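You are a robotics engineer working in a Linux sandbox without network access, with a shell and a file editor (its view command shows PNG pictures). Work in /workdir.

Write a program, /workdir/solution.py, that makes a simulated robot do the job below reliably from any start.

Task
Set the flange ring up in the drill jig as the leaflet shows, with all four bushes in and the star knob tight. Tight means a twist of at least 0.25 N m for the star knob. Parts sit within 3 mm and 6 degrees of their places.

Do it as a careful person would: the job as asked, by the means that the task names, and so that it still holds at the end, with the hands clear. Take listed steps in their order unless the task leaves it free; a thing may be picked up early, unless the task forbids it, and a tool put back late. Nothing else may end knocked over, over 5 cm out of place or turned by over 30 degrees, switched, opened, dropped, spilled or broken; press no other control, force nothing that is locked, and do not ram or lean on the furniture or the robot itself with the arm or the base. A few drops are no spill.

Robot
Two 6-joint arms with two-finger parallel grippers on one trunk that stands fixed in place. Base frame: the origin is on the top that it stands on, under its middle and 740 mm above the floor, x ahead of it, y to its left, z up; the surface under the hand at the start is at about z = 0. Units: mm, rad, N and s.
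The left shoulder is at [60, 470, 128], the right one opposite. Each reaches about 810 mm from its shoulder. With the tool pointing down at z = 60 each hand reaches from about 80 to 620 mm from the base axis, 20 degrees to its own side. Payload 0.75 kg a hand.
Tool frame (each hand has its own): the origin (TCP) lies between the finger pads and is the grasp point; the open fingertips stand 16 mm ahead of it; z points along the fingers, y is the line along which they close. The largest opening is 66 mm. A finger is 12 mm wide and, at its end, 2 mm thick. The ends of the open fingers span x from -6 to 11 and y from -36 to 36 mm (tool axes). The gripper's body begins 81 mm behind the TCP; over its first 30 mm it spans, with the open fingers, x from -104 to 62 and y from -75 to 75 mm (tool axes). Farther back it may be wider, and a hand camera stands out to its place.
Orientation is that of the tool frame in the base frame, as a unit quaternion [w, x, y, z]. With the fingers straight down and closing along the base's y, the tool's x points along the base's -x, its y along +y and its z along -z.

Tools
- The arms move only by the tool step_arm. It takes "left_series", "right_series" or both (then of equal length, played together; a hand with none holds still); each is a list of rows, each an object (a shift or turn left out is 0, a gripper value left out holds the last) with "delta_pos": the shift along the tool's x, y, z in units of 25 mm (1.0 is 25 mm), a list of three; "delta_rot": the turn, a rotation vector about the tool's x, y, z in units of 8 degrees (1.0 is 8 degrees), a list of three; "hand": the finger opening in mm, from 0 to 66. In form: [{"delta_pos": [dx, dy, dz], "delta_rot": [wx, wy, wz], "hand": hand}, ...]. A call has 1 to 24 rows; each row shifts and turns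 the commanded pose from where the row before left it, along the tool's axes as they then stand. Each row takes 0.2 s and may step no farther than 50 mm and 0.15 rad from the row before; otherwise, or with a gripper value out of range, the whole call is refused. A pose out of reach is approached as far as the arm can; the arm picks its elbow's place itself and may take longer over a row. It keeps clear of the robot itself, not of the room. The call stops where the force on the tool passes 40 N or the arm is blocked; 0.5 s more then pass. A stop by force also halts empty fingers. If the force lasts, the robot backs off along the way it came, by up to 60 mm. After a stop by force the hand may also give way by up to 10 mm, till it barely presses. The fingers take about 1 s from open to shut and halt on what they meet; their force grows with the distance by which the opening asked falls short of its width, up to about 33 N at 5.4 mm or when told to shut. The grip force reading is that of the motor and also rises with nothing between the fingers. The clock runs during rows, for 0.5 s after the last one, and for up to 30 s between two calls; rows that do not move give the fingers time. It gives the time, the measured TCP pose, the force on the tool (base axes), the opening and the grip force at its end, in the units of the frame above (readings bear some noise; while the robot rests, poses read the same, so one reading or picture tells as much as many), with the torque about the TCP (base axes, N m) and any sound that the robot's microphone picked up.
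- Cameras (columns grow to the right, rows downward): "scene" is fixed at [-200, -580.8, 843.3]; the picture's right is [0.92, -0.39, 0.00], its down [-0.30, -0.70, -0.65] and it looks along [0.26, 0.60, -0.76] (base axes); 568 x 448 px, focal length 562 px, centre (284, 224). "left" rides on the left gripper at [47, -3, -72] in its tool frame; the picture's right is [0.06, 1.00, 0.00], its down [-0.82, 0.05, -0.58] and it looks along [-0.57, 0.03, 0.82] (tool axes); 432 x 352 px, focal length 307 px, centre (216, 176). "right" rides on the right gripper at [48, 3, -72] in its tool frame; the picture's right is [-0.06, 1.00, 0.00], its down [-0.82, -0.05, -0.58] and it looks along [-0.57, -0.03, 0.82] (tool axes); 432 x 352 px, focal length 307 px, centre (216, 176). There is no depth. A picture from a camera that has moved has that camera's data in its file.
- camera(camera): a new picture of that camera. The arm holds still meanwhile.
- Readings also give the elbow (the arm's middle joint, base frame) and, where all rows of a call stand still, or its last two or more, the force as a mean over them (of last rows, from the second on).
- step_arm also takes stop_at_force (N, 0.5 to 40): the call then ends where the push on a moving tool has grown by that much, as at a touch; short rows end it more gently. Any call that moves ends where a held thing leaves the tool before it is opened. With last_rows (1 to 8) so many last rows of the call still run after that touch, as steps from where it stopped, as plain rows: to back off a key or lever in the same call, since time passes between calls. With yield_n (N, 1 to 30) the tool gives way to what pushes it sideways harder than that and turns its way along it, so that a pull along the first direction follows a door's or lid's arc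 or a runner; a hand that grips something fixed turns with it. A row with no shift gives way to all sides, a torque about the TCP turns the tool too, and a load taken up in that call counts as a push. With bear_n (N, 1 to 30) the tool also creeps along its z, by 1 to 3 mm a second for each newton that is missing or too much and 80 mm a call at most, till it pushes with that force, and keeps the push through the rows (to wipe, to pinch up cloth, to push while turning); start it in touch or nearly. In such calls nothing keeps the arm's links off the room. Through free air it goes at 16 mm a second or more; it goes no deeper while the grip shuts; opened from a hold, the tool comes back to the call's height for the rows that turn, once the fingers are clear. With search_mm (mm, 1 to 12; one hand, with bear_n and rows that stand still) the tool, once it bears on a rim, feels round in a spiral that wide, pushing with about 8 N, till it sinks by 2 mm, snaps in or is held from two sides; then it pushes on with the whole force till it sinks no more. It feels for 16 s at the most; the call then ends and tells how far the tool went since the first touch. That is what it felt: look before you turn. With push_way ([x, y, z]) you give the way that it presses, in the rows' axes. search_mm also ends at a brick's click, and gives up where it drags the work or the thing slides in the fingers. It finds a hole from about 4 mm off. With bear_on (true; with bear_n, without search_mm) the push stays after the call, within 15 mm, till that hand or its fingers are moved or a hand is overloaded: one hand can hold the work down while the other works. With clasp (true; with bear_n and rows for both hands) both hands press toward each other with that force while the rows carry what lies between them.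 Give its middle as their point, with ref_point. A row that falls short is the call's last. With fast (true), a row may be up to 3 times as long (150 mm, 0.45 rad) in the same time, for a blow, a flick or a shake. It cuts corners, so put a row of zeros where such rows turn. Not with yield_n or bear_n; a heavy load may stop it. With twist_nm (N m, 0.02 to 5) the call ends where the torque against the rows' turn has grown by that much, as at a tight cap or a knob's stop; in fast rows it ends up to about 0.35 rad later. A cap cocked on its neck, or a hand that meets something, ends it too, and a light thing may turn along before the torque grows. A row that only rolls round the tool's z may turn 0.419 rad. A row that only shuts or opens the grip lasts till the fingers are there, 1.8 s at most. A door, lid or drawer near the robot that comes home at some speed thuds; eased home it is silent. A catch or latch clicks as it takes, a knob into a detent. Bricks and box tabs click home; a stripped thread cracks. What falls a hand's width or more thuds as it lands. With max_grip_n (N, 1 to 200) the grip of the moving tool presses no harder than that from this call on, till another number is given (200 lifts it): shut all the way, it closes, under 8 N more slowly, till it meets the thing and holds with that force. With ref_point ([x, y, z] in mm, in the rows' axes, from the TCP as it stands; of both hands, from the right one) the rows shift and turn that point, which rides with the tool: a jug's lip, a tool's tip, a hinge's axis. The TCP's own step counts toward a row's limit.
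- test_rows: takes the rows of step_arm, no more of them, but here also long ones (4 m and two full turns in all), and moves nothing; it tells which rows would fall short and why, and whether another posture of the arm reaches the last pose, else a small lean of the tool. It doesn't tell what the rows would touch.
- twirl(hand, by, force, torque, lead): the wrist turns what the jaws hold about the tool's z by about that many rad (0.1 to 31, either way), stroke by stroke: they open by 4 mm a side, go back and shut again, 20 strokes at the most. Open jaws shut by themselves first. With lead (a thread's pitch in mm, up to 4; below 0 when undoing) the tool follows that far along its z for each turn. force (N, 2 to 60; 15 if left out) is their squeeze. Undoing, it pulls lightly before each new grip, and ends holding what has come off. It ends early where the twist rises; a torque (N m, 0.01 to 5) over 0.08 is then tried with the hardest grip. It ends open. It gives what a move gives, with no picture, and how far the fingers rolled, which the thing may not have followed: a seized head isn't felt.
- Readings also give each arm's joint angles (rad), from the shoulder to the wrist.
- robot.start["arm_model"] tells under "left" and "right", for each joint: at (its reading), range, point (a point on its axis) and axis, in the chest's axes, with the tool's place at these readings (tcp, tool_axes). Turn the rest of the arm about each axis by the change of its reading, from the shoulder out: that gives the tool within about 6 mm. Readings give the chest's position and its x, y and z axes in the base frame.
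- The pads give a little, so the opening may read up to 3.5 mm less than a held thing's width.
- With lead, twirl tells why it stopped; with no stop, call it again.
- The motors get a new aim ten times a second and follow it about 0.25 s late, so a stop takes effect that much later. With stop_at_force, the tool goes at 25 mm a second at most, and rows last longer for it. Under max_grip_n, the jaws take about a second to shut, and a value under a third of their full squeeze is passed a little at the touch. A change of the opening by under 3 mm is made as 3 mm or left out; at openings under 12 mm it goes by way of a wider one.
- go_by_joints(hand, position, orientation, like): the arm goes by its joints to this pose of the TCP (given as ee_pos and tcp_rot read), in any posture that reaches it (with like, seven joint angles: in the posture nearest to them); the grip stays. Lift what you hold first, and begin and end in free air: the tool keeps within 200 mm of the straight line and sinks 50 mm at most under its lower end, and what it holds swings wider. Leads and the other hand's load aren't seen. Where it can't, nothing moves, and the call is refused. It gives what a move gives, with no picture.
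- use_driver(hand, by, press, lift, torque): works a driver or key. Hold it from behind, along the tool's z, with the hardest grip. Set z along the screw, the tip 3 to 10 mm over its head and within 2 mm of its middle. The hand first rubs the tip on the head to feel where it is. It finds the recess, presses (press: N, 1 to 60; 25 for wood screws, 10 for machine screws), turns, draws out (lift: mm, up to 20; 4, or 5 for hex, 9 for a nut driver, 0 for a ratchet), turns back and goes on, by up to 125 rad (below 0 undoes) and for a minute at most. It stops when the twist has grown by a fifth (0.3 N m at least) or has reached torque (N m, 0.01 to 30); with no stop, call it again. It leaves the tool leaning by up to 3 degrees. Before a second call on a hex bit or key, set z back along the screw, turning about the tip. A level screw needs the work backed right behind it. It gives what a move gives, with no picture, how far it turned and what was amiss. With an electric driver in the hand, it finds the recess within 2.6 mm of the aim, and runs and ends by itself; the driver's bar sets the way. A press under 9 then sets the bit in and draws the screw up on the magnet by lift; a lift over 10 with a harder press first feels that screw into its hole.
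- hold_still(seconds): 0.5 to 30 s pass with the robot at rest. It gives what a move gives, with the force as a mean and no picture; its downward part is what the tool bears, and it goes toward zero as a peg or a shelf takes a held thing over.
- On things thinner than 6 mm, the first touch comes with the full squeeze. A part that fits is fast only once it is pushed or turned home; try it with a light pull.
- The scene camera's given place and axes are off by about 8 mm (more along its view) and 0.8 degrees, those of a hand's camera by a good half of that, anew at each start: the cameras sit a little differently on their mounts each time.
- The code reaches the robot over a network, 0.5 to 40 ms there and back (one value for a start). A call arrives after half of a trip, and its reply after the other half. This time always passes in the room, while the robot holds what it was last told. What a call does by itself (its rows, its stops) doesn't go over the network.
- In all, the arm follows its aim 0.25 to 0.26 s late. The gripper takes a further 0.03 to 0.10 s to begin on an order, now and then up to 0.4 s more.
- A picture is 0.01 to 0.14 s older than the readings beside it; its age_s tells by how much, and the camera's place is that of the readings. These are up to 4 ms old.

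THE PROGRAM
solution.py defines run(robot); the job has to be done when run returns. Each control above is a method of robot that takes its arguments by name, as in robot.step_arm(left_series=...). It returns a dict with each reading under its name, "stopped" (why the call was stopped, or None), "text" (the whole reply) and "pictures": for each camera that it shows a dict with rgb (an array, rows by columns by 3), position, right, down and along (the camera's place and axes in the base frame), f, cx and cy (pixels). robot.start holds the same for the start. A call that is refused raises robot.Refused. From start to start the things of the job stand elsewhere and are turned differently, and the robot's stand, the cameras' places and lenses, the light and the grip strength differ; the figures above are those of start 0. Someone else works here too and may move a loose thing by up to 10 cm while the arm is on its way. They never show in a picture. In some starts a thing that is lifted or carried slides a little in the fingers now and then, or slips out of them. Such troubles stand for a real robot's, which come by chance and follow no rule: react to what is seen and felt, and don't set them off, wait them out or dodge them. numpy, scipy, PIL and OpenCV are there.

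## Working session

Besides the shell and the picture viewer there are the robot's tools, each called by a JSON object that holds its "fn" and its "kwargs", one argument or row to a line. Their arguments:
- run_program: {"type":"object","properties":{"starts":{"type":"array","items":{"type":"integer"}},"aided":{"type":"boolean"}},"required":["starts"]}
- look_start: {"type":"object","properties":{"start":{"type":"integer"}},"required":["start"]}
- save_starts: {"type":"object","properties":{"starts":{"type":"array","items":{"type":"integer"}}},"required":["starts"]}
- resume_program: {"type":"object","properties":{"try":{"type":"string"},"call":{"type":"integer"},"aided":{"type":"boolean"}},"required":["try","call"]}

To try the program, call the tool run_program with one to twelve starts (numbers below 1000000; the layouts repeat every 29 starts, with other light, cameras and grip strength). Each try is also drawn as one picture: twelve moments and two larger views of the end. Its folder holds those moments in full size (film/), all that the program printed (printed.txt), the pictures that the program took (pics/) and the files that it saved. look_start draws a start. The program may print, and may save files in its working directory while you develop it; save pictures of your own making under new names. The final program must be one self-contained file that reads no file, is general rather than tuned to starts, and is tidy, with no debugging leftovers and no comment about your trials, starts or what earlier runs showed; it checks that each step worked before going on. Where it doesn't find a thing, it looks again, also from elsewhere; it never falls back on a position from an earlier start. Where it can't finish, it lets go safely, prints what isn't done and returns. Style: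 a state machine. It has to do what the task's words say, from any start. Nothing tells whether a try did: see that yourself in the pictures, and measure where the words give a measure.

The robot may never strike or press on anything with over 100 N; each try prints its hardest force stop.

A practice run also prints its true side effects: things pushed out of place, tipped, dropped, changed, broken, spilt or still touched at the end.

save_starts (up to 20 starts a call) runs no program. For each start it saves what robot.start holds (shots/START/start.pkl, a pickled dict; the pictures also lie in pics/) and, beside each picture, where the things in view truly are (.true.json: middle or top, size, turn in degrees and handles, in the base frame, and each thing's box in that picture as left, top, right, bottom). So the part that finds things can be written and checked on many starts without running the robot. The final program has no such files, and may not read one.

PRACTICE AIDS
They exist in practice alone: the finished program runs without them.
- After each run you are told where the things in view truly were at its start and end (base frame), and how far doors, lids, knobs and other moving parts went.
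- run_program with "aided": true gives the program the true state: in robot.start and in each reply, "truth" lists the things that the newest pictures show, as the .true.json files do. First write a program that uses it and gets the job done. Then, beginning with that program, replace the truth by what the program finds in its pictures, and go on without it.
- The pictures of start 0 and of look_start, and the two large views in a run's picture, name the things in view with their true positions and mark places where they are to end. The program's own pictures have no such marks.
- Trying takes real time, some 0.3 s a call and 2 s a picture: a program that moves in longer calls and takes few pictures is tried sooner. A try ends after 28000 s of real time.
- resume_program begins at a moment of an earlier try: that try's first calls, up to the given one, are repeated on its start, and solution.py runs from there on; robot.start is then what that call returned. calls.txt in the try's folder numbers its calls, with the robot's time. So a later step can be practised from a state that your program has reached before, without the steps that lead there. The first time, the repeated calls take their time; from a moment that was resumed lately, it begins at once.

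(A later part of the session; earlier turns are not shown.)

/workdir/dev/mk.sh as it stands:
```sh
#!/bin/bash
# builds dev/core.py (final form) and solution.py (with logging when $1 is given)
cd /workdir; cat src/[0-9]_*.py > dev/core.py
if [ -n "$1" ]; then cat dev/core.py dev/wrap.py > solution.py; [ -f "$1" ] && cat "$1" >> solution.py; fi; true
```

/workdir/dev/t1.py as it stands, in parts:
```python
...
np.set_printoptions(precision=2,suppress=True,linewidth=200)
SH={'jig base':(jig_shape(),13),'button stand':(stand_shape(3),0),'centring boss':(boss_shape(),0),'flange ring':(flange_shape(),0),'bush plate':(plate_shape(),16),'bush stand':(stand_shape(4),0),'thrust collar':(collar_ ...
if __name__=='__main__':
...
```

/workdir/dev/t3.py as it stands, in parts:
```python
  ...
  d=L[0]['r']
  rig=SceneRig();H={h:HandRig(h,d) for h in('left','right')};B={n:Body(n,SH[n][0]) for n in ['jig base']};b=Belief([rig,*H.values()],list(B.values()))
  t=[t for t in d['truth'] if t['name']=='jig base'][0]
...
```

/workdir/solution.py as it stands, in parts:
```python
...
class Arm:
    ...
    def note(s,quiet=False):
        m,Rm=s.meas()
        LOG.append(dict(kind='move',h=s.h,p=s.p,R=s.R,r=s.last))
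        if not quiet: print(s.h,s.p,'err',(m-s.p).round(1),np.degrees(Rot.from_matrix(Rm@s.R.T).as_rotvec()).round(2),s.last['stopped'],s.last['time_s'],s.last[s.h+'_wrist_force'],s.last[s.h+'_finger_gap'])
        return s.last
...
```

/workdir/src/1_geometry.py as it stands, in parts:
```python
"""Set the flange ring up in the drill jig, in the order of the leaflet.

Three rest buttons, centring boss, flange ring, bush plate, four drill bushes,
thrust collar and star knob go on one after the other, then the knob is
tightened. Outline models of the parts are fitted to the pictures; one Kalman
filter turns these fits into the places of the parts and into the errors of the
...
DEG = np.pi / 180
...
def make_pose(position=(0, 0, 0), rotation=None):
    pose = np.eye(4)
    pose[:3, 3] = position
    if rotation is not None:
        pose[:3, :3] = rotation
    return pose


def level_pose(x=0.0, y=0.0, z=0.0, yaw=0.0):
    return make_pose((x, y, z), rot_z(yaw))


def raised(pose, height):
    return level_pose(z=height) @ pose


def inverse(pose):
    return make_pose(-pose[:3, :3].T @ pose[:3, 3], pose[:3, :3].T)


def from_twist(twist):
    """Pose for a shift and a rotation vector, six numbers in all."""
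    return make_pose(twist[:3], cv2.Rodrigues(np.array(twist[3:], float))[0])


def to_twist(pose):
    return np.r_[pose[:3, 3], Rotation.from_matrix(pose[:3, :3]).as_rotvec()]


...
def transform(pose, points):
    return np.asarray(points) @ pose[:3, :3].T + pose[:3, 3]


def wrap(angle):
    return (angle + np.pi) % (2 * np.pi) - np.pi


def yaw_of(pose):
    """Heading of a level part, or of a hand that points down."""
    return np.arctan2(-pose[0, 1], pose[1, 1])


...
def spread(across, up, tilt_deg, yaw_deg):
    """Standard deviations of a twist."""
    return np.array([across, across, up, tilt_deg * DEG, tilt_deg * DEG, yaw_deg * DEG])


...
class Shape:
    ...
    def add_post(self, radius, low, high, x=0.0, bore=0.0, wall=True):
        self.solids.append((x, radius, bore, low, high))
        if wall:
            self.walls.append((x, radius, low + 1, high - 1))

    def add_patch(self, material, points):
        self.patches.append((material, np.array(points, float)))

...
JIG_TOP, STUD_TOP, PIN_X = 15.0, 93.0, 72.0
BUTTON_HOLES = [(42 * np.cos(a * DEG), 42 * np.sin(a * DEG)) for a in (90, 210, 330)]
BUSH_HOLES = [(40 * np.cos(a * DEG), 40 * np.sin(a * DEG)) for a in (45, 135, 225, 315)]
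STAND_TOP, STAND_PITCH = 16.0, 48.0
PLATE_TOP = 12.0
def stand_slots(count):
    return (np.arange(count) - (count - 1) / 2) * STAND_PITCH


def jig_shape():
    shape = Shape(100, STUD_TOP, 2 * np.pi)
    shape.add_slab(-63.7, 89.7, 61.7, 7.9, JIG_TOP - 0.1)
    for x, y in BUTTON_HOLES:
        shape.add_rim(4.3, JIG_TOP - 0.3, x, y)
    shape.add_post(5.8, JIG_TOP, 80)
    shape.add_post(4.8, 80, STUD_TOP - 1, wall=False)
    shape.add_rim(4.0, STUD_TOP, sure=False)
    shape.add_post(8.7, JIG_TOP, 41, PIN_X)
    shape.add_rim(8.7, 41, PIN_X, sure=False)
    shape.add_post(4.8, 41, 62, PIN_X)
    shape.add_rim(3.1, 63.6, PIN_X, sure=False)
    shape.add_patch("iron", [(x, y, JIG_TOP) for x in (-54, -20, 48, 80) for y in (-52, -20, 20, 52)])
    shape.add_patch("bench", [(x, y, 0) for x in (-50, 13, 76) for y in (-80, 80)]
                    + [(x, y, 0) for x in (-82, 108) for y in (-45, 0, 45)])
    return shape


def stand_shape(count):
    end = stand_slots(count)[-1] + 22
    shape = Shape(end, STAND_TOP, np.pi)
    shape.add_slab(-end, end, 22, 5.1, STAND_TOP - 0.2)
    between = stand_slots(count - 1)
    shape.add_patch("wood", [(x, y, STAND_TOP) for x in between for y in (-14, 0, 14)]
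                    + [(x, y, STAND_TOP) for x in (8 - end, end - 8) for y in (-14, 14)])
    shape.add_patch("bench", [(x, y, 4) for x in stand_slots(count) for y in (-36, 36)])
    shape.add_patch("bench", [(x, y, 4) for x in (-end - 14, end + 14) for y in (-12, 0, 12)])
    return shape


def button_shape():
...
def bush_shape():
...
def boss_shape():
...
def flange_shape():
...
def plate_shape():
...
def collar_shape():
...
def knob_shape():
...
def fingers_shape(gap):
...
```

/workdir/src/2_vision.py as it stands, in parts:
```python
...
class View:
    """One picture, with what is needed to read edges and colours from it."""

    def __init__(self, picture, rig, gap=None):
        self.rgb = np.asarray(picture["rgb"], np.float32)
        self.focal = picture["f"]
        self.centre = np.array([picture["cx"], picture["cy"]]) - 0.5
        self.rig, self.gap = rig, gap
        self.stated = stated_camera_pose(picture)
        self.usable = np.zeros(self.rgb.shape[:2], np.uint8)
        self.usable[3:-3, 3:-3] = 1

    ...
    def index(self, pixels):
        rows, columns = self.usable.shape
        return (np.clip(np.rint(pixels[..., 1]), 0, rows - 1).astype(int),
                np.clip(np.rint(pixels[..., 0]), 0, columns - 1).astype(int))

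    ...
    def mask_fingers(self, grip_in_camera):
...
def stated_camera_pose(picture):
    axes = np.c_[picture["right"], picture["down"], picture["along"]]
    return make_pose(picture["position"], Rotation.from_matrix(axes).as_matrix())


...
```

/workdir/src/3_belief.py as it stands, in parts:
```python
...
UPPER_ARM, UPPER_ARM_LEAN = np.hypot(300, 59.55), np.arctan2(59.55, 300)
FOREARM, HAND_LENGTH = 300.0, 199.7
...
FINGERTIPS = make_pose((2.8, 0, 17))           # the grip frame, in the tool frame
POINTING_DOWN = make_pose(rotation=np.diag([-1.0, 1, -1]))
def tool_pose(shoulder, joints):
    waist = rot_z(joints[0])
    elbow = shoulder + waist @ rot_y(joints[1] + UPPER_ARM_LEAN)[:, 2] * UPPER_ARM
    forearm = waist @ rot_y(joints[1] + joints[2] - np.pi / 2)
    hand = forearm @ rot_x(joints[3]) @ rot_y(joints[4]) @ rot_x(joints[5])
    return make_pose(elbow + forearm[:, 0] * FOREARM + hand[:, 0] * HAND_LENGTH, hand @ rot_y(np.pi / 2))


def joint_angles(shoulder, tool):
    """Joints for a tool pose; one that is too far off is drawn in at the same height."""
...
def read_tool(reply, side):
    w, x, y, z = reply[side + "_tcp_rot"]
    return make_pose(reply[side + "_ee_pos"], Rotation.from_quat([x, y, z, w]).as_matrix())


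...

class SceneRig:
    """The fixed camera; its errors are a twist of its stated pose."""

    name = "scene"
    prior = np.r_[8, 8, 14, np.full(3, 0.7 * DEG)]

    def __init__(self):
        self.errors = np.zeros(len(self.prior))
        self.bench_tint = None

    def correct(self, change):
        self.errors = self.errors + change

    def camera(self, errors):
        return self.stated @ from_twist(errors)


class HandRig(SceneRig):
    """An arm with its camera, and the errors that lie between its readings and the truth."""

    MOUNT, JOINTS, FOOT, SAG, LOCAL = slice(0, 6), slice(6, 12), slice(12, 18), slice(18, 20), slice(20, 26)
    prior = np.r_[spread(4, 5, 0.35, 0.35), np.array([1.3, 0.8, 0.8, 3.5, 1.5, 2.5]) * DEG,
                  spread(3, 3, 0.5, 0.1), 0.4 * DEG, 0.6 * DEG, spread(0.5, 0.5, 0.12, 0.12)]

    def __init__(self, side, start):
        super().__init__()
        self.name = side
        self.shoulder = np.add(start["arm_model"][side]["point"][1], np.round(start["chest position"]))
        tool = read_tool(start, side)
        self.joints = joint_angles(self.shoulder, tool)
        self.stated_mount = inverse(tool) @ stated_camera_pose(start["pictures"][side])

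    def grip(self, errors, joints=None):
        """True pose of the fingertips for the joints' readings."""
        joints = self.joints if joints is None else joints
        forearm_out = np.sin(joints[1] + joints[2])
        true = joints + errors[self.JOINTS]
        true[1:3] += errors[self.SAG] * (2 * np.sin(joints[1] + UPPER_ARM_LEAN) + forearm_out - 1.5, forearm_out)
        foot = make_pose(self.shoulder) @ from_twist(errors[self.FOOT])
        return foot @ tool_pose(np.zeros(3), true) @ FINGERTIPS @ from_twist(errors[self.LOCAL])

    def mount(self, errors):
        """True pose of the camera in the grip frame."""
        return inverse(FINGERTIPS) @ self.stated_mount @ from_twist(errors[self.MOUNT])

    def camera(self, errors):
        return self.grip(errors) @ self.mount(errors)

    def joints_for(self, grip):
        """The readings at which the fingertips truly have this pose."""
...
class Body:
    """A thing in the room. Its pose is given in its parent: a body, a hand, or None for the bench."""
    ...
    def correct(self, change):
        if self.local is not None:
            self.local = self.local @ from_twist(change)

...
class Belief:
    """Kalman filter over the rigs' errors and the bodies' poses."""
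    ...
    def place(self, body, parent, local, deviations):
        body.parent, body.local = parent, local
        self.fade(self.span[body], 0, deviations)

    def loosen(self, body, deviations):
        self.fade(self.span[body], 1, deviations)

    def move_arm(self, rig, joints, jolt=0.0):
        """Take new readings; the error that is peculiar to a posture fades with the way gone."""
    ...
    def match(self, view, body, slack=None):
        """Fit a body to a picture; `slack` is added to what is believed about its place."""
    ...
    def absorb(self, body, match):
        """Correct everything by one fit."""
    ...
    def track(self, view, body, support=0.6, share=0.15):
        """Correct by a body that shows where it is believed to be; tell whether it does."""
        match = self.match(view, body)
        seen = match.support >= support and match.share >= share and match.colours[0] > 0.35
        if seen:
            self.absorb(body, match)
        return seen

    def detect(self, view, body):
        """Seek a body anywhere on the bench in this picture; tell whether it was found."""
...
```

```bash
cd /workdir && python3 - <<'E'
import re
p='src/1_geometry.py';s=open(p).read()
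old=s[s.index("    between = stand_slots(count - 1)"):s.index("    return shape\n\n\ndef button_shape")]
new='''    for x in stand_slots(count):
        shape.add_post(22, 0, STAND_TOP - 0.5, x, wall=False)
    shape.add_patch("wood", [(x, y, STAND_TOP) for x in stand_slots(count - 1) for y in (-14, 0, 14)])
    shape.add_patch("bench", [(x, y, 4) for x in stand_slots(count) for y in (-36, 36)])
    for side in (-1, 1):
        shape.add_patch("wood", [(side * (end - 7), y, STAND_TOP) for y in (-14, 14)])
        shape.add_patch("bench", [(side * (end + 10), y, z) for y in (-12, 0, 12) for z in (0, STAND_TOP)])
'''
s=s.replace(old,new)
s=s.replace('''    shape.add_post(5.8, JIG_TOP, 80)
''','''    for x in (0, 26):
        shape.add_post(63, 0, JIG_TOP - 0.5, x, wall=False)
    shape.add_post(5.8, JIG_TOP, 80)
''')
open(p,'w').write(s)

p='src/3_belief.py';s=open(p).read()
old=s[s.index("class SceneRig:"):s.index("    MOUNT, JOINTS")]
s=s.replace(old,'''class HandRig:
    """An arm with its camera, and the errors that lie between its readings and the truth."""

''')
s=s.replace('''        super().__init__()
        self.name = side
''','''        self.name = side
        self.errors = np.zeros(len(self.prior))
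        self.bench_tint = None
''')
s=s.replace('''    def grip(self, errors, joints=None):''','''    def correct(self, change):
        self.errors = self.errors + change

    def grip(self, errors, joints=None):''')
open(p,'w').write(s)
p='src/2_vision.py';s=open(p).read()
s=s.replace("        self.stated = stated_camera_pose(picture)\n","").replace("rig, gap=None","rig, gap")
open(p,'w').write(s)
E
cat > src/4_arm.py <<'E'
# ---------------------------------------------------------------- moving

OPEN = 66.0
TRUNK_POSTS = np.array([(0, 0, 45, 1000), (0, 0, 60, 110), (60, 470, 90, 250), (60, -470, 90, 250)], float)
FREE_STRIP = (-90, 370)       # beyond these x the leaflet's stand may be in the way


class Stopped(Exception):
    """A move ended before its last row."""


def hand_pose(x, y, z, yaw):
    return level_pose(x, y, z, yaw) @ POINTING_DOWN


def hand_boxes(gap):
    """The hand in the grip frame, as rows of least x, most x, least |y|, most |y| and lowest height."""
    levels = np.array([0, 5, 12, 20, 30, 45, 60, 78, 96])
    low, high = levels[:-1], levels[1:]
    fingers = np.c_[-4.8 - 0.36 * high, 4.8 + 0.21 * high, gap / 2 + 0.1 * low, gap / 2 + 2.7 + 0.41 * high, low]
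    rail, bracket, line_of_sight = (-45, 45, 0, 75, 96), (-135, 62, 0, 45, 96), (20, 50, 0, 22, 45)
    return np.r_[fingers, [rail, bracket, line_of_sight]]


def clearance(grip, gap, posts):
    """Least distance from the hand to upright cylinders, given as rows of x, y, radius and top."""
    x, y = ((posts[:, :2] - grip[:2, 3]) @ grip[:2, :2]).T
    least_x, most_x, least_y, most_y, low = hand_boxes(gap).T[..., None]
    beside = np.hypot(x - np.clip(x, least_x, most_x), abs(y) - np.clip(abs(y), least_y, most_y))
    return np.maximum(beside - posts[:, 2], grip[2, 3] + low - posts[:, 3]).min()


def eased(count):
    """Shares of a way that is gone in so many rows, starting and ending gently."""
    return (1 - np.cos(np.arange(1, count + 1) * np.pi / count)) / 2


def straight(start, end, step):
    """Poses along a straight way, at most `step` apart."""
    twist = to_twist(inverse(start) @ end)
    count = np.ceil(np.pi / 2 * max(np.linalg.norm(twist[:3]) / step, np.linalg.norm(twist[3:]) / 0.13, 1))
    return [start @ from_twist(share * twist) for share in eased(int(count))]


class Arm:
    """Takes the fingertips to true poses, leading each soft joint by its sag and friction."""

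    LEVERS = np.array([450, 450, 400, 200, 200, 60])      # rough travel of the fingertips per radian

    def __init__(self, robot, rig, belief):
        self.robot, self.rig, self.belief, self.side = robot, rig, belief, rig.name
        self.reply = robot.start
        self.aim = read_tool(robot.start, self.side)       # the commanded tool pose
        self.aim_is_sure = False
        self.ways = np.zeros(6)                            # which way each joint was led last
        self.more_sag, self.more_friction = np.zeros(6), np.zeros(6)

    @property
    def grip(self):
        return self.rig.grip(self.rig.errors)

    @property
    def gap(self):
        return self.reply[self.side + "_finger_gap"]

    def roll_for(self, grip):
        """Heading of a hand pose, counted from the line that leads out from the shoulder."""
        out = grip[:2, 3] - self.rig.shoulder[:2]
        return wrap(yaw_of(grip) - np.arctan2(out[1], out[0]))

    def shortfall(self, grip):
        reached = self.rig.grip(self.rig.errors, self.rig.joints_for(grip))
        return np.linalg.norm(reached[:3, 3] - grip[:3, 3])

    def lag(self, joints, ways):
        """How far the joints come to rest off their command after moving these ways."""
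        reach = UPPER_ARM * np.sin(joints[1] + UPPER_ARM_LEAN) + FOREARM * np.sin(joints[1] + joints[2])
        sag = np.array([0, 0.0565 * reach - 3.7, 6, 0, 0, 0]) / 1000 + self.more_sag
        friction = np.array([3.5, 0.035 * reach + 3.4, 5, 3.5, 4.5, 4]) / 1000 + self.more_friction
        return sag - ways * friction

    def take_reply(self, reply):
        self.reply = reply
        self.belief.move_arm(self.rig, joint_angles(self.rig.shoulder, read_tool(reply, self.side)))

    def lose_aim(self):
        self.aim = tool_pose(self.rig.shoulder, self.rig.joints - self.lag(self.rig.joints, 0))
        self.aim_is_sure = False

    def regain_aim(self):
        """Rows count from the commanded pose, and only an absolute move tells what that is."""
        x, y, z, w = Rotation.from_matrix(self.aim[:3, :3]).as_quat()
        self.take_reply(self.robot.go_by_joints(
            hand=self.side, position=self.aim[:3, 3].tolist(), orientation=[w, x, y, z],
            like=list(self.reply[self.side + "_joint angles"])))
        self.aim_is_sure = True

    def play(self, aims, opening=None, **options):
        """Command these tool poses one after the other."""
        rows = []
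        for aim in aims:
            twist = to_twist(inverse(self.aim) @ aim)
            pieces = int(max(np.linalg.norm(twist[:3]) / 49, np.linalg.norm(twist[3:]) / 0.147)) + 1
            for left in range(pieces, 0, -1):
                twist = to_twist(inverse(self.aim) @ aim) / left
                self.aim = self.aim @ from_twist(twist)
                rows.append({"delta_pos": (twist[:3] / 25).tolist(), "delta_rot": (twist[3:] / (8 * DEG)).tolist()})
        if opening is not None:
            rows[0]["hand"] = float(opening)
        for first in range(0, len(rows), 24):
            self.take_reply(self.robot.step_arm(**{self.side + "_series": rows[first:first + 24]}, **options))
            if self.reply["stopped"] or "out of reach" in self.reply["text"]:
                self.lose_aim()
                raise Stopped(self.reply["stopped"] or "a pose was out of reach")

    def follow(self, grips, opening=None, free=True, **options):
        """Go through these poses; in free air, learn from where the joints end."""
        before, aims = self.rig.joints, []
        self.ways = np.zeros(6)
        for grip in grips:
            joints = self.rig.joints_for(grip)
            self.ways = np.clip(self.ways + (joints - before) * self.LEVERS / 0.3, -1, 1)
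            aims.append(tool_pose(self.rig.shoulder, joints - self.lag(joints, self.ways)))
            before = joints
        self.play(aims + aims[-1:], opening, **options)
        if free:
            surprise = np.clip(self.rig.joints - before, -0.012, 0.012) * (abs(self.ways) > 0.9)
            self.more_sag += 0.45 * surprise
            self.more_friction = np.clip(self.more_friction - 0.25 * self.ways * surprise, -0.003, 0.008)

    def slide_to(self, grip, step=15, **options):
        self.follow(straight(self.grip, grip, step), **options)

    def trim(self, goal, tolerance=0.35):
        """Take out a small sideways miss with the wrist, which moves more finely than the arm."""
        for _ in range(3):
            grip = self.grip
            miss = np.r_[goal[:2, 3] - grip[:2, 3], 0]
            if np.linalg.norm(miss) < tolerance:
                return
            wrist = make_pose(transform(grip, (0, 0, -HAND_LENGTH - FINGERTIPS[2, 3])))
            swing = np.cross(grip[:3, 2], miss) / (HAND_LENGTH + FINGERTIPS[2, 3])
            self.slide_to(wrist @ from_twist(np.r_[0, 0, 0, swing]) @ inverse(wrist) @ grip)

    def arc(self, start, end, step):
        """Poses on a way round the front of the trunk."""
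        ends = np.array([(np.hypot(*pose[:2, 3]), np.arctan2(pose[1, 3], pose[0, 3]), pose[2, 3], self.roll_for(pose))
                         for pose in (start, end)])
        room = min(10, *(clearance(pose, OPEN, TRUNK_POSTS[:1]) for pose in (start, end))) - 2
        out, around, up, roll = ends[1] - ends[0]
        length = np.linalg.norm([out, around * ends[:, 0].mean(), up])
        poses = []
        for share in eased(int(np.ceil(np.pi / 2 * max(length / step, abs(roll) / 0.14, 1)))):
            radius, bearing, z, roll = ends[0] + share * (ends[1] - ends[0])
            for radius in radius + np.arange(0, 150, 3):
                x, y = radius * np.cos(bearing), radius * np.sin(bearing)
                pose = hand_pose(x, y, z, roll + np.arctan2(y - self.rig.shoulder[1], x - self.rig.shoulder[0]))
                if clearance(pose, OPEN, TRUNK_POSTS[:1]) >= room:
                    break
            poses.append(pose)
        return poses

    def travel(self, goal, height, opening=None, step=45):
        """Go up to the height, across, and down to the goal."""
        start, end = (raised(pose, max(height - pose[2, 3], 0)) for pose in (self.grip, goal))
        if not self.aim_is_sure:
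            self.slide_to(start, free=False)
            self.regain_aim()
        self.follow(straight(self.grip, start, 30) + self.arc(start, end, step) + straight(end, goal, 25), opening)

    def set_fingers(self, opening, **options):
        self.play([self.aim] * 3, opening, **options)

    def look(self):
        picture = self.robot.camera(camera=self.side)["pictures"][self.side]
        view = View(picture, self.rig, self.gap)
        view.mask_fingers(inverse(self.rig.mount(self.rig.errors)))
        return view


E
cat > dev/wrap.py <<'E'

# ======================= development wrapper (not part of the final program)
import pickle as _pickle, traceback as _tb, time as _time
np.set_printoptions(precision=2,suppress=True,linewidth=220)
_LOG=[];_TXT=[]
def dbg(*a):
    _TXT.append(f'[{len(_LOG)-1}] '+' '.join(f'{x:.2f}' if isinstance(x,(float,np.floating)) else str(x) for x in a))
class _Rec:
    def __init__(s,r): s._r=r;s.start=r.start;s.Refused=r.Refused;_LOG.append(('start',{},r.start))
    def __getattr__(s,n):
        f=getattr(s._r,n)
        def g(**k):
            try: r=f(**k)
            except s.Refused as e:
                _LOG.append((n,k,'REFUSED '+str(e)));dbg('REFUSED',n,e);raise
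            _LOG.append((n,k,r))
            if n!='camera':
                extra=[l for l in r['text'].split('\n') if not l.startswith(('left_','right_','time_s','chest'))]
                if r.get('stopped') or n not in('step_arm','go_by_joints') or len(' '.join(extra))>60: dbg('   TEXT',n,r.get('stopped'),' '.join(extra)[:400])
            return r
        return g
_run=run
def run(robot):
    t0=_time.time()
    try: globals().get('probe',_run)(_Rec(robot))
    except BaseException: dbg(_tb.format_exc());print(_tb.format_exc()[-700:])
    finally:
        print('calls',len(_LOG),'pics',sum(e[0]=='camera' for e in _LOG),'real',round(_time.time()-t0))
        _pickle.dump(_LOG,open('log.pkl','wb'));open('dbg.txt','w').write('\n'.join(_TXT)+'\n')
E
cat > src/5_job.py <<'E'
# ---------------------------------------------------------------- the job

@dataclass
class Grasp:
    """How a part is held."""
    width: float              # between the shut fingers
    height: float             # of the fingertips over the part's seating face
    opening: float            # of the fingers on their way down
    offset: float = 0.0       # of the fingertips from the part's axis


@dataclass
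class Step:
    """One part of the leaflet: where it goes and what it has to pass on its way down."""
    part: Body
    grasp: Grasp
    carrier: Body
    seat: np.ndarray          # in the carrier's frame
    gates: tuple              # heights over the seat at which the part enters something

    @property
    def goal(self):
        return self.carrier.pose @ self.seat


TRAVEL_HEIGHT = STUD_TOP + 32
LOOKOUTS = [(170, 170, 200, -95), (330, 250, 220, -175), (-30, 250, 220, 0), (260, 60, 200, 130)]
JIG_VIEWS = [(40, 70, 150, -125), (-30, 80, 140, -50), (0, 60, 125, -90)]
PARKING = (270, 400, 200, -20)


class Job:
    def __init__(self, robot):
        self.robot = robot
        self.jig, plate = Body("jig base", jig_shape()), Body("bush plate", plate_shape())
        boss, ring = Body("centring boss", boss_shape()), Body("flange ring", flange_shape())
        collar, knob = Body("thrust collar", collar_shape()), Body("star knob", knob_shape())
        buttons = [Body(f"rest button {number}", button_shape()) for number in (1, 2, 3)]
        bushes = [Body(f"drill bush {number}", bush_shape()) for number in (1, 2, 3, 4)]
        self.stands = {Body("bush stand", stand_shape(4)): bushes, Body("button stand", stand_shape(3)): buttons}
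        self.loose = [self.jig, plate, ring, knob, collar, *self.stands, boss]
        self.steps = [
            *(Step(button, Grasp(16, 2.5, 32), self.jig, level_pose(x, y, JIG_TOP), (10,))
              for button, (x, y) in zip(buttons, BUTTON_HOLES)),
            Step(boss, Grasp(24, 32, 42), self.jig, level_pose(z=JIG_TOP), (78, 65)),
            Step(ring, Grasp(22, 7, 38, offset=40), self.jig, level_pose(z=27), (14,)),
            Step(plate, Grasp(35, 15, 52), self.jig, level_pose(z=43), (22,)),
            *(Step(bush, Grasp(18, 3, 34), plate, level_pose(x, y, PLATE_TOP), (11,))
              for bush, (x, y) in zip(bushes, BUSH_HOLES)),
            Step(collar, Grasp(36, 3, 54), self.jig, level_pose(z=71), (22,)),
            Step(knob, Grasp(45, 13, 64), self.jig, level_pose(z=83), (10,)),
        ]
        rigs = [HandRig(side, robot.start) for side in ("left", "right")]
        self.belief = Belief(rigs, [*self.loose, *buttons, *bushes])
        self.arms = [Arm(robot, rig, self.belief) for rig in rigs]
        self.arm = None

    def mirrored(self, x, y, z, yaw_deg):
        sign = np.sign(self.arm.rig.shoulder[1])
        return hand_pose(x, sign * y, z, sign * yaw_deg * DEG)

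    def use(self, arm):
        if self.arm not in (None, arm):
            self.arm.travel(self.mirrored(*PARKING), TRAVEL_HEIGHT + 20)
        self.arm = arm

    def track_all(self, view, bodies):
        for body in bodies:
            if body.known:
                m = self.belief.match(view, body)
                tw = to_twist(inverse(m.guess) @ m.pose)
                ok = m.support >= 0.6 and m.share >= 0.15 and m.colours[0] > 0.35
                if m.share > 0.05: dbg('  track', body.name, ok, 's', m.support, 'sh', m.share, m.colours, tw[:3], tw[3:] / DEG)
                if ok:
                    self.belief.absorb(body, m)

    def survey(self):
        for arm in self.arms:
            fingers = Body("fingers", fingers_shape(arm.gap))
            fingers.parent, fingers.local = arm.rig, np.eye(4)
            self.belief.track(View(self.robot.start["pictures"][arm.side], arm.rig, arm.gap), fingers)
        for arm in sorted(self.arms, key=lambda arm: -abs(arm.grip[1, 3])):
            self.use(arm)
        for arm in sorted(self.arms, key=lambda arm: arm is not self.arm):
            self.use(arm)
            for number, lookout in enumerate(LOOKOUTS[:3]):
                arm.travel(self.mirrored(*lookout), TRAVEL_HEIGHT)
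                view = arm.look()
                self.track_all(view, [self.jig])
                for body in self.loose:
                    if not body.known and self.belief.detect(view, body):
                        dbg('found', body.name, body.pose[:2, 3], yaw_of(body.pose) / DEG)
                if number == 0:
                    for offset in JIG_VIEWS:
                        arm.travel(level_pose(*self.jig.pose[:2, 3]) @ self.mirrored(*offset), TRAVEL_HEIGHT)
                        self.track_all(arm.look(), [self.jig])
        for stand, pegs in self.stands.items():
            for peg, x in zip(pegs, stand_slots(len(pegs))):
                self.belief.place(peg, stand, level_pose(x, 0, STAND_TOP), spread(0.6, 0.1, 0.3, 0))

    def posts(self, without):
        rows = [(*transform(body.pose, (x, 0, 0))[:2], radius, body.pose[2, 3] + high)
                for body in self.belief.bodies if body.known and body is not without
                for x, radius, _, _, high in body.shape.solids]
        return np.r_[TRUNK_POSTS, rows]

    def awkwardness(self, grip, gap, posts):
        posts = posts[posts[:, 3] > grip[2, 3]]
        bracket = transform(grip, (-135, 0, 0))[0]
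        roll = abs(self.arm.roll_for(grip))
        return (max(12 - clearance(grip, gap, posts), 0) + 0.1 * abs(bracket - np.clip(bracket, *FREE_STRIP))
                + roll + 100 * max(roll - 2.8, 0) + self.arm.shortfall(raised(grip, 25)))

    def do(self, step):
        part, grasp, belief = step.part, step.grasp, self.belief
        self.use(self.arms[int(part.pose[1, 3] < 0)])
        arm = self.arm
        posts = self.posts(part)
        keyed = part.shape.period > 6
        knob = step is self.steps[-1]
        holds = [level_pose(z=grasp.height, yaw=turn) @ level_pose(-2.8 * knob, side * grasp.offset) @ POINTING_DOWN
                 for turn in np.arange(0, 360, 10) * DEG for side in (1, -1)]
        hold = min(holds, key=lambda hold: self.awkwardness(part.pose @ hold, grasp.opening, posts)
                   + keyed * self.awkwardness(step.goal @ hold, grasp.width + 10, posts))
        dbg('=====', part.name, arm.side, part.pose[:3, 3], 'yaw', yaw_of(part.pose @ hold) / DEG, arm.reply['time_s'])
        def miss(g): t = to_twist(arm.grip @ inverse(g)); return (arm.grip - g)[:3, 3], t[3:] / DEG, arm.reply[arm.side + '_wrist_force']
        around = [part.parent] * (part.parent is not None) + [part]
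        arm.travel(raised(part.pose @ hold, part.shape.height + 45), TRAVEL_HEIGHT, OPEN)
        belief.loosen(around[0], spread(3, 0, 0, 2 * bool(around[0].shape.period)))
        self.track_all(arm.look(), around)
        g = raised(part.pose @ hold, part.shape.height - grasp.height + 8)
        arm.slide_to(g, opening=grasp.opening); dbg('over', *miss(g))
        self.track_all(arm.look(), around)
        g = part.pose @ hold
        arm.slide_to(g, 8); dbg('down', *miss(g))
        arm.trim(g, 0.6); dbg('trim', *miss(g))
        arm.set_fingers(0); dbg('shut', arm.gap, arm.reply[arm.side + '_gripper_force'], *miss(g))
        belief.place(part, arm.rig, inverse(arm.grip) @ part.pose, spread(1, 0.7, 2, 2 * bool(part.shape.period)))
        arm.slide_to(raised(arm.grip, 40), 10); dbg('lift', arm.gap, *miss(raised(g, 40)))
        self.track_all(arm.look(), [part])
        turns = [0] if keyed else np.arange(0, 360, 10) * DEG
        drop = 8 * bool(grasp.offset)
        turn = min(turns, key=lambda turn: self.awkwardness(
            raised(step.goal, drop) @ level_pose(yaw=turn) @ hold, grasp.width + 10, posts))
        def target(height): return raised(step.goal, height) @ level_pose(yaw=turn) @ inverse(part.local)
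        seated = [self.jig] + [s.part for s in self.steps[:self.steps.index(step)]] if False else [self.jig] + self.done
        g = target(step.gates[0] + 25 if not grasp.offset and not keyed else STUD_TOP + 10 - step.goal[2, 3])
        arm.travel(g, STUD_TOP + 25 + grasp.height, step=35); dbg('carry', yaw_of(g) / DEG, arm.gap, *miss(g))
        for above in (12, 4, None):
            belief.loosen(part, spread(0.3, 0.3, 0.5, 0.5 * bool(part.shape.period)))
            self.track_all(arm.look(), seated + [part])
            if above:
                g = target(step.gates[0] + above); arm.slide_to(g, 8); dbg('near', *miss(g))
        dbg('in hand', to_twist(inverse(hold) @ inverse(part.local)) / [1, 1, 1, DEG, DEG, DEG])
        g = target(step.gates[0] + 4); arm.trim(g); dbg('trim', *miss(g))
        top = raised(arm.grip, g[2, 3] - arm.grip[2, 3] - step.gates[0] - 4)
        for height in [step.gates[0] - 7, drop - 1.5][:2 - knob]:
            g = raised(top, height); arm.slide_to(g, 3 if height == step.gates[0] - 7 else 8, free=False); dbg('insert', height, arm.gap, *miss(g))
            if arm.grip[2, 3] - g[2, 3] > 4: dbg('BLOCKED'); break
        self.track_all(arm.look(), [])
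        if knob:
            for _ in range(3):
                arm.take_reply(self.robot.twirl(hand=arm.side, by=25, force=15, torque=0.4, lead=1.5)); arm.lose_aim()
                dbg('twirl', arm.gap, *miss(g)); arm.look()
        else:
            arm.set_fingers(grasp.width + 9); dbg('open', arm.gap, *miss(g))
        belief.place(part, step.carrier, step.seat, spread(0.4, 0.3, 0.3, 0.4 * keyed))
        arm.slide_to(raised(arm.grip, 45), 12)
        self.track_all(arm.look(), seated + [part])
        self.done.append(part)
        dbg('lag', arm.more_sag * 1e3, arm.more_friction * 1e3)


def run(robot):
    job = Job(robot)
    job.done = []
    job.survey()
    for step in job.steps:
        job.do(step)
    job.use(None)
E
dev/mk.sh x; python3 -c "import ast;ast.parse(open('solution.py').read())"
```

```text
(no output)
```

{"fn": "run_program", "kwargs": {
  "starts": [20,0],
  "aided": true
}}

```text
start 20: the program ran to its end; ended at 629 s after 323 calls; force stops 0; side effects: none; picture: runs/009_start20/film.png
truly, at the start (base frame, mm): jig base middle [145.0, 53.0, 47.0], turned 90.0 degrees; rest button middle [274.0, -215.0, 17.0], turned 82.0 degrees; rest button middle [280.0, -167.0, 17.0], turned 82.0 degrees; rest button middle [287.0, -120.0, 17.0], turned 82.0 degrees; centring boss middle [138.0, -119.0, 25.0], turned 100.0 degrees; flange ring middle [134.0, -286.0, 8.0], turned 80.0 degrees; bush plate middle [42.0, 281.0, 14.0], turned 101.0 degrees; drill bush middle [331.0, 165.0, 18.0], turned 92.0 degrees; drill bush middle [330.0, 213.0, 18.0], turned 92.0 degrees; drill bush middle [328.0, 261.0, 18.0], turned 92.0 degrees; drill bush middle [327.0, 309.0, 18.0], turned 92.0 degrees; thrust collar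 middle [156.0, 192.0, 6.0], turned 76.0 degrees; star knob middle [168.0, 302.0, 14.0], turned 54.0 degrees; bush stand middle [329.0, 237.0, 8.0], turned 92.0 degrees; button stand middle [280.0, -167.0, 8.0], turned 82.0 degrees
truly, at the end (base frame, mm): jig base middle [145.0, 53.0, 47.0], turned 90.0 degrees; flange ring middle [145.0, 40.0, 36.0], turned 71.0 degrees; bush plate middle [145.0, 56.0, 58.0], turned 90.0 degrees; drill bush middle [116.0, 68.0, 57.0], turned 120.0 degrees; drill bush middle [117.0, 12.0, 57.0], turned -169.0 degrees; drill bush middle [173.0, 11.0, 57.0], turned 120.0 degrees; drill bush middle [173.0, 68.0, 57.0], turned -160.0 degrees; thrust collar middle [145.0, 40.0, 78.0], turned 67.0 degrees; star knob middle [145.0, 40.0, 98.0], turned -168.0 degrees; bush stand middle [330.0, 236.0, 8.0], turned 92.0 degrees; button stand middle [281.0, -167.0, 8.0], turned 82.0 degrees
calls 324 pics 111 real 1414

start 0: the program ran to its end; ended at 112 s after 50 calls; force stops 0; side effects: none; picture: runs/009_start0/film.png
truly, at the start (base frame, mm): jig base middle [155.0, 47.0, 47.0], turned -90.0 degrees; rest button middle [52.0, 333.0, 17.0], turned -103.0 degrees; rest button middle [41.0, 286.0, 17.0], turned -103.0 degrees; rest button middle [31.0, 240.0, 17.0], turned -103.0 degrees; centring boss middle [164.0, 194.0, 25.0], turned -85.0 degrees; flange ring middle [262.0, 366.0, 8.0], turned -90.0 degrees; bush plate middle [279.0, -181.0, 14.0], turned -74.0 degrees; drill bush middle [78.0, -167.0, 18.0], turned -92.0 degrees; drill bush middle [76.0, -215.0, 18.0], turned -92.0 degrees; drill bush middle [74.0, -263.0, 18.0], turned -92.0 degrees; drill bush middle [73.0, -311.0,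 18.0], turned -92.0 degrees; thrust collar middle [169.0, -130.0, 6.0], turned -64.0 degrees; star knob middle [148.0, -248.0, 14.0], turned -79.0 degrees; leaflet middle [485.0, 124.0, 133.0], turned -91.0 degrees; bush stand middle [75.0, -239.0, 8.0], turned -92.0 degrees; button stand middle [41.0, 286.0, 8.0], turned -103.0 degrees
truly, at the end (base frame, mm): jig base middle [155.0, 47.0, 47.0], turned -90.0 degrees; rest button middle [52.0, 333.0, 17.0], turned -103.0 degrees; rest button middle [41.0, 287.0, 17.0], turned -103.0 degrees; rest button middle [200.0, 58.0, 22.0], turned -124.0 degrees; centring boss middle [164.0, 194.0, 25.0], turned -85.0 degrees; flange ring middle [262.0, 366.0, 8.0], turned -90.0 degrees; bush plate middle [279.0, -181.0, 14.0], turned -74.0 degrees; drill bush middle [78.0, -167.0, 18.0], turned -92.0 degrees; drill bush middle [76.0, -215.0, 18.0], turned -92.0 degrees; drill bush middle [74.0, -263.0, 18.0], turned -92.0 degrees; drill bush middle [73.0, -311.0, 18.0], turned -92.0 degrees; thrust collar middle [169.0, -130.0, 6.0], turned -64.0 degrees; star knob middle [148.0, -248.0, 14.0], turned -79.0 degrees; button stand middle [41.0, 287.0, 8.0], turned -103.0 degrees; leaflet middle [485.0, 124.0, 133.0], turned -91.0 degrees; bush stand middle [75.0, -239.0, 8.0], turned -92.0 degrees
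 ~~~~~~~~~~^^^^^^^^^^^^^^^^^^^^^^^^^^^^^^^^^^^^^^^^^^
  File "solution.py", line 985, in travel
    self.follow(straight(self.grip, start, 30) + self.arc(start, end, step) + straight(end, goal, 25), opening)
    ~~~~~~~~~~~^^^^^^^^^^^^^^^^^^^^^^^^^^^^^^^^^^^^^^^^^^^^^^^^^^^^^^^^^^^^^^^^^^^^^^^^^^^^^^^^^^^^^^^^^^^^^^^^
  File "solution.py", line 941, in follow
    self.play(aims + aims[-1:], opening, **options)
    ~~~~~~~~~^^^^^^^^^^^^^^^^^^^^^^^^^^^^^^^^^^^^^^
  File "solution.py", line 930, in play
    raise Stopped(self.reply["stopped"] or "a pose was out of reach")
<run_path>.Stopped: stopped in row 22 (left hand): the held thing left the tool; the commanded pose is now the measured one

calls 51 pics 15 real 175
```

View /workdir/runs/009_start20/film.png

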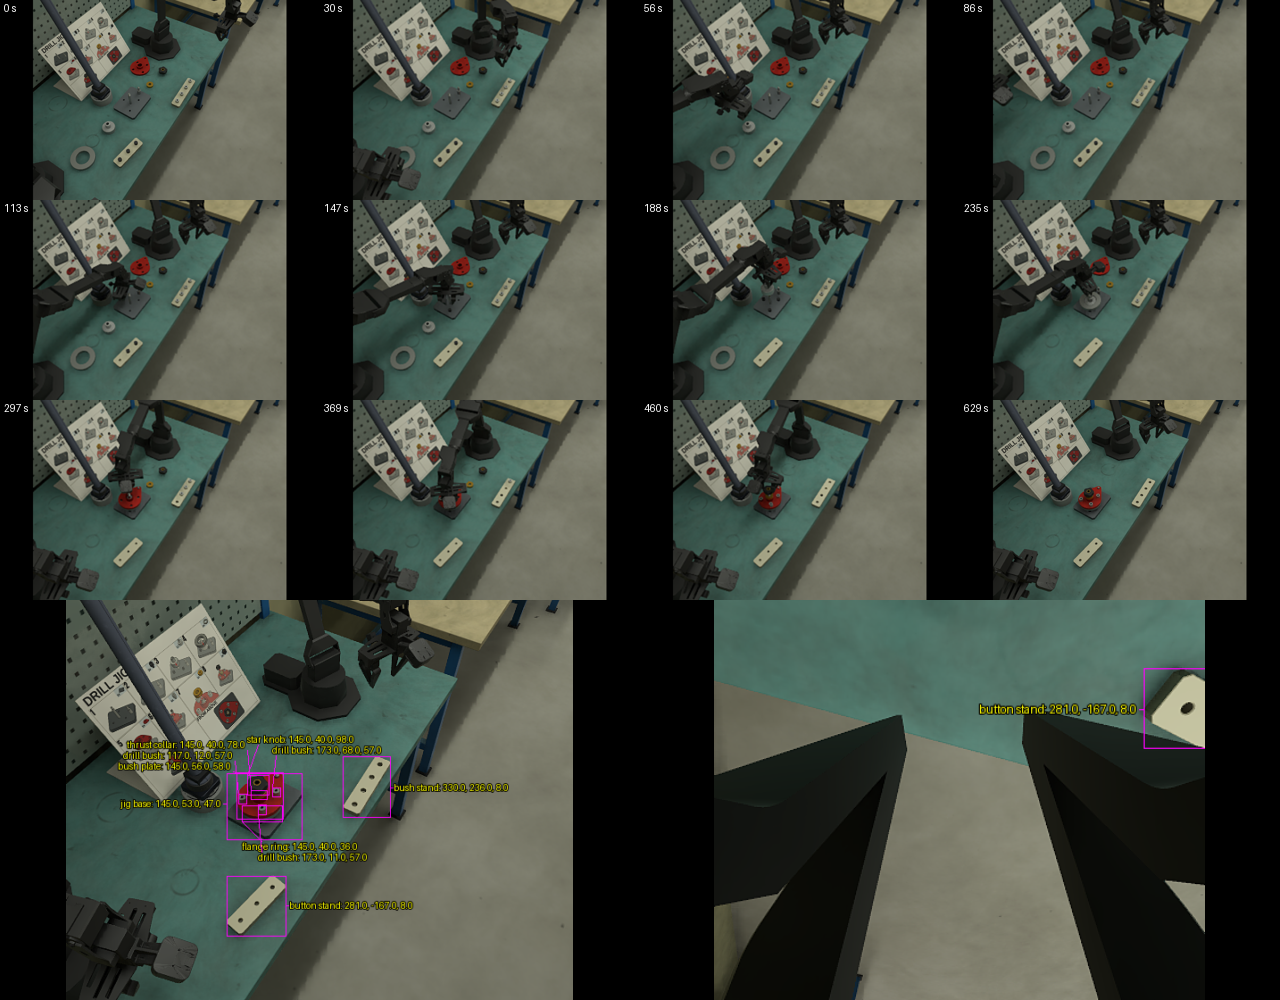

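```bash
cd /workdir && cat runs/009_start0/dbg.txt | cut -c1-170 | head -75
```

```text
[1]    TEXT step_arm None right joints allow a turn about the tool's z of: [2.618, -3.316]
[3]    TEXT step_arm None right joints allow a turn about the tool's z of: [2.967, -2.967]
[4]    TEXT step_arm None left joints allow a turn about the tool's z of: [4.014, -1.92]
[6]    TEXT step_arm None left joints allow a turn about the tool's z of: [2.618, -3.491]
[7] found jig base [142.87  56.93] -90.83
[7] found bush plate [ 258.02 -169.68] -74.49
[7] found thrust collar [ 153.39 -133.04] -0.00
[8]    TEXT step_arm None left joints allow a turn about the tool's z of: [2.094, -4.014]
[9]   track jig base True s 1.00 sh 0.97 [0.94 0.91] [-0.7   0.03 -0.02] [-0.12 -0.02 -0.12]
[10]    TEXT step_arm None left joints allow a turn about the tool's z of: [3.491, -2.443]
[11]   track jig base True s 0.99 sh 0.85 [0.94 0.93] [-1.35  1.1  -0.32] [0.37 0.12 0.08]
[12]    TEXT step_arm None left joints allow a turn about the tool's z of: [2.793, -3.142]
[13]   track jig base True s 0.99 sh 1.00 [1.   0.82] [ 0.11 -0.09 -0.39] [-0.1  -0.01  0.05]
[14]    TEXT step_arm None left joints allow a turn about the tool's z of: [0.698, -5.236]
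[15]    TEXT step_arm None left joints allow a turn about the tool's z of: [0.698, -5.411]
[16]   track jig base True s 1.00 sh 0.43 [0.77 0.72] [-0.71 -0.6  -0.11] [ 0.01  0.01 -0.04]
[16] found flange ring [255.55 361.38] 0.00
[16] found bush stand [ 40.82 308.23] 76.35
[16] found centring boss [155.79 191.43] 0.00
[17]    TEXT step_arm None left joints allow a turn about the tool's z of: [2.443, -3.491]
[18]    TEXT step_arm None left joints allow a turn about the tool's z of: [4.887, -1.047]
[19]    TEXT step_arm None left joints allow a turn about the tool's z of: [4.887, -1.047]
[20]   track jig base False s 1.00 sh 0.08 [0.62 0.73] [-0.33  0.35 -0.01] [0.03 0.01 0.02]
[20] found button stand [ 32.94 284.67] 76.52
[21]    TEXT step_arm None left joints allow a turn about the tool's z of: [2.967, -2.967]
[22]    TEXT step_arm None left joints allow a turn about the tool's z of: [2.967, -2.967]
[23]    TEXT step_arm None right joints allow a turn about the tool's z of: [3.491, -2.618]
[24]   track jig base True s 1.00 sh 1.00 [0.94 0.9 ] [ 7.7  16.8  -3.65] [-0.65 -1.06 -1.06]
[25]    TEXT step_arm None right joints allow a turn about the tool's z of: [3.84, -2.094]
[26]   track jig base True s 0.99 sh 0.95 [0.97 0.87] [-1.58 -1.64  0.9 ] [-0.22  0.02  0.09]
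[27]    TEXT step_arm None right joints allow a turn about the tool's z of: [2.443, -3.491]
[28]   track jig base True s 0.95 sh 0.88 [0.9  0.81] [-0.84 -0.56 -0.35] [-0.03 -0.01  0.03]
[29]    TEXT step_arm None right joints allow a turn about the tool's z of: [3.142, -2.793]
[30]   track jig base True s 0.99 sh 0.85 [0.96 0.78] [-0.37  0.29 -0.29] [ 0.07  0.04 -0.07]
[31]    TEXT step_arm None right joints allow a turn about the tool's z of: [5.236, -0.698]
[32]    TEXT step_arm None right joints allow a turn about the tool's z of: [5.411, -0.698]
[33] found star knob [ 149.66 -247.6 ] -23.38
[34]    TEXT step_arm None right joints allow a turn about the tool's z of: [3.491, -2.443]
[35]    TEXT step_arm None right joints allow a turn about the tool's z of: [1.047, -4.887]
[36]    TEXT step_arm None right joints allow a turn about the tool's z of: [1.047, -4.887]
[38]    TEXT step_arm None right joints allow a turn about the tool's z of: [2.967, -2.967]
[39]    TEXT step_arm None right joints allow a turn about the tool's z of: [2.967, -2.967]
[39] ===== rest button 1 left [ 26.98 237.98  16.  ] yaw -142.36 50.80
[40]    TEXT step_arm None left joints allow a turn about the tool's z of: [2.269, -3.84]
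[41]    TEXT step_arm None left joints allow a turn about the tool's z of: [2.269, -3.84]
[42]   track button stand True s 0.95 sh 0.42 [0.73 0.8  1.   1.   0.6  0.6 ] [ 0.76 -0.61 -0.03] [-0.01 -0.03 -0.02]
[43]    TEXT step_arm None left joints allow a turn about the tool's z of: [2.269, -3.84]
[43] over [ 0.63 -0.89  0.42] [ 0.   -0.21  0.43] [0.1, -0.8, 2.1]
[44]   track button stand True s 0.97 sh 0.36 [0.8  0.73 1.   0.87 0.6  0.6 ] [ 0.02  0.22 -0.12] [-0.   -0.   -0.04]
[45]    TEXT step_arm None left joints allow a turn about the tool's z of: [2.269, -3.84]
[45] down [-0.68  0.22 -0.39] [-0.06 -0.22 -0.02] [1.1, 0.0, 1.6]
[46]    TEXT step_arm None left joints allow a turn about the tool's z of: [2.269, -3.665]
[46] trim [-0.11  0.12 -0.71] [-0.13 -0.37  0.1 ] [0.5, 0.1, -0.3]
[47]    TEXT step_arm None left joints allow a turn about the tool's z of: [2.269, -3.665]
[47] shut 14.30 33.10 [-0.65 -0.1  -0.6 ] [-0.16 -0.26  0.24] [0.4, -0.5, -0.4]
[48]    TEXT step_arm None left joints allow a turn about the tool's z of: [2.269, -3.665]
[48] lift 14.60 [-2.21  0.95 -1.84] [ 0.26 -0.42  0.19] [1.1, 0.6, -2.6]
[49]   track rest button 1 True s 1.00 sh 0.54 [1.] [-0.08  0.36 -0.82] [-0.07  0.32  0.  ]
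[50]    TEXT step_arm stopped in row 22 (left hand): the held thing left the tool; the commanded pose is now the measured one left joints allow a turn about the tool's z 
[50] Traceback (most recent call last):
  File "solution.py", line 1201, in run
    try: globals().get('probe',_run)(_Rec(robot))
         ~~~~~~~~~~~~~~~~~~~~~~~~~~~^^^^^^^^^^^^^
  File "solution.py", line 1175, in run
    job.do(step)
    ~~~~~~^^^^^^
  File "solution.py", line 1144, in do
    arm.travel(g, STUD_TOP + 25 + grasp.height, step=35); dbg('carry', yaw_of(g) / DEG, arm.gap, *miss(g))
    ~~~~~~~~~~^^^^^^^^^^^^^^^^^^^^^^^^^^^^^^^^^^^^^^^^^^
  File "solution.py", line 985, in travel
    self.follow(straight(self.grip, start, 30) + self.arc(start, end, step) + straight(end, goal, 25), opening)
    ~~~~~~~~~~~^^^^^^^^^^^^^^^^^^^^^^^^^^^^^^^^^^^^^^^^^^^^^^^^^^^^^^^^^^^^^^^^^^^^^^^^^^^^^^^^^^^^^^^^^^^^^^^^
  File "solution.py", line 941, in follow
    self.play(aims + aims[-1:], opening, **options)
    ~~~~~~~~~^^^^^^^^^^^^^^^^^^^^^^^^^^^^^^^^^^^^^^
```

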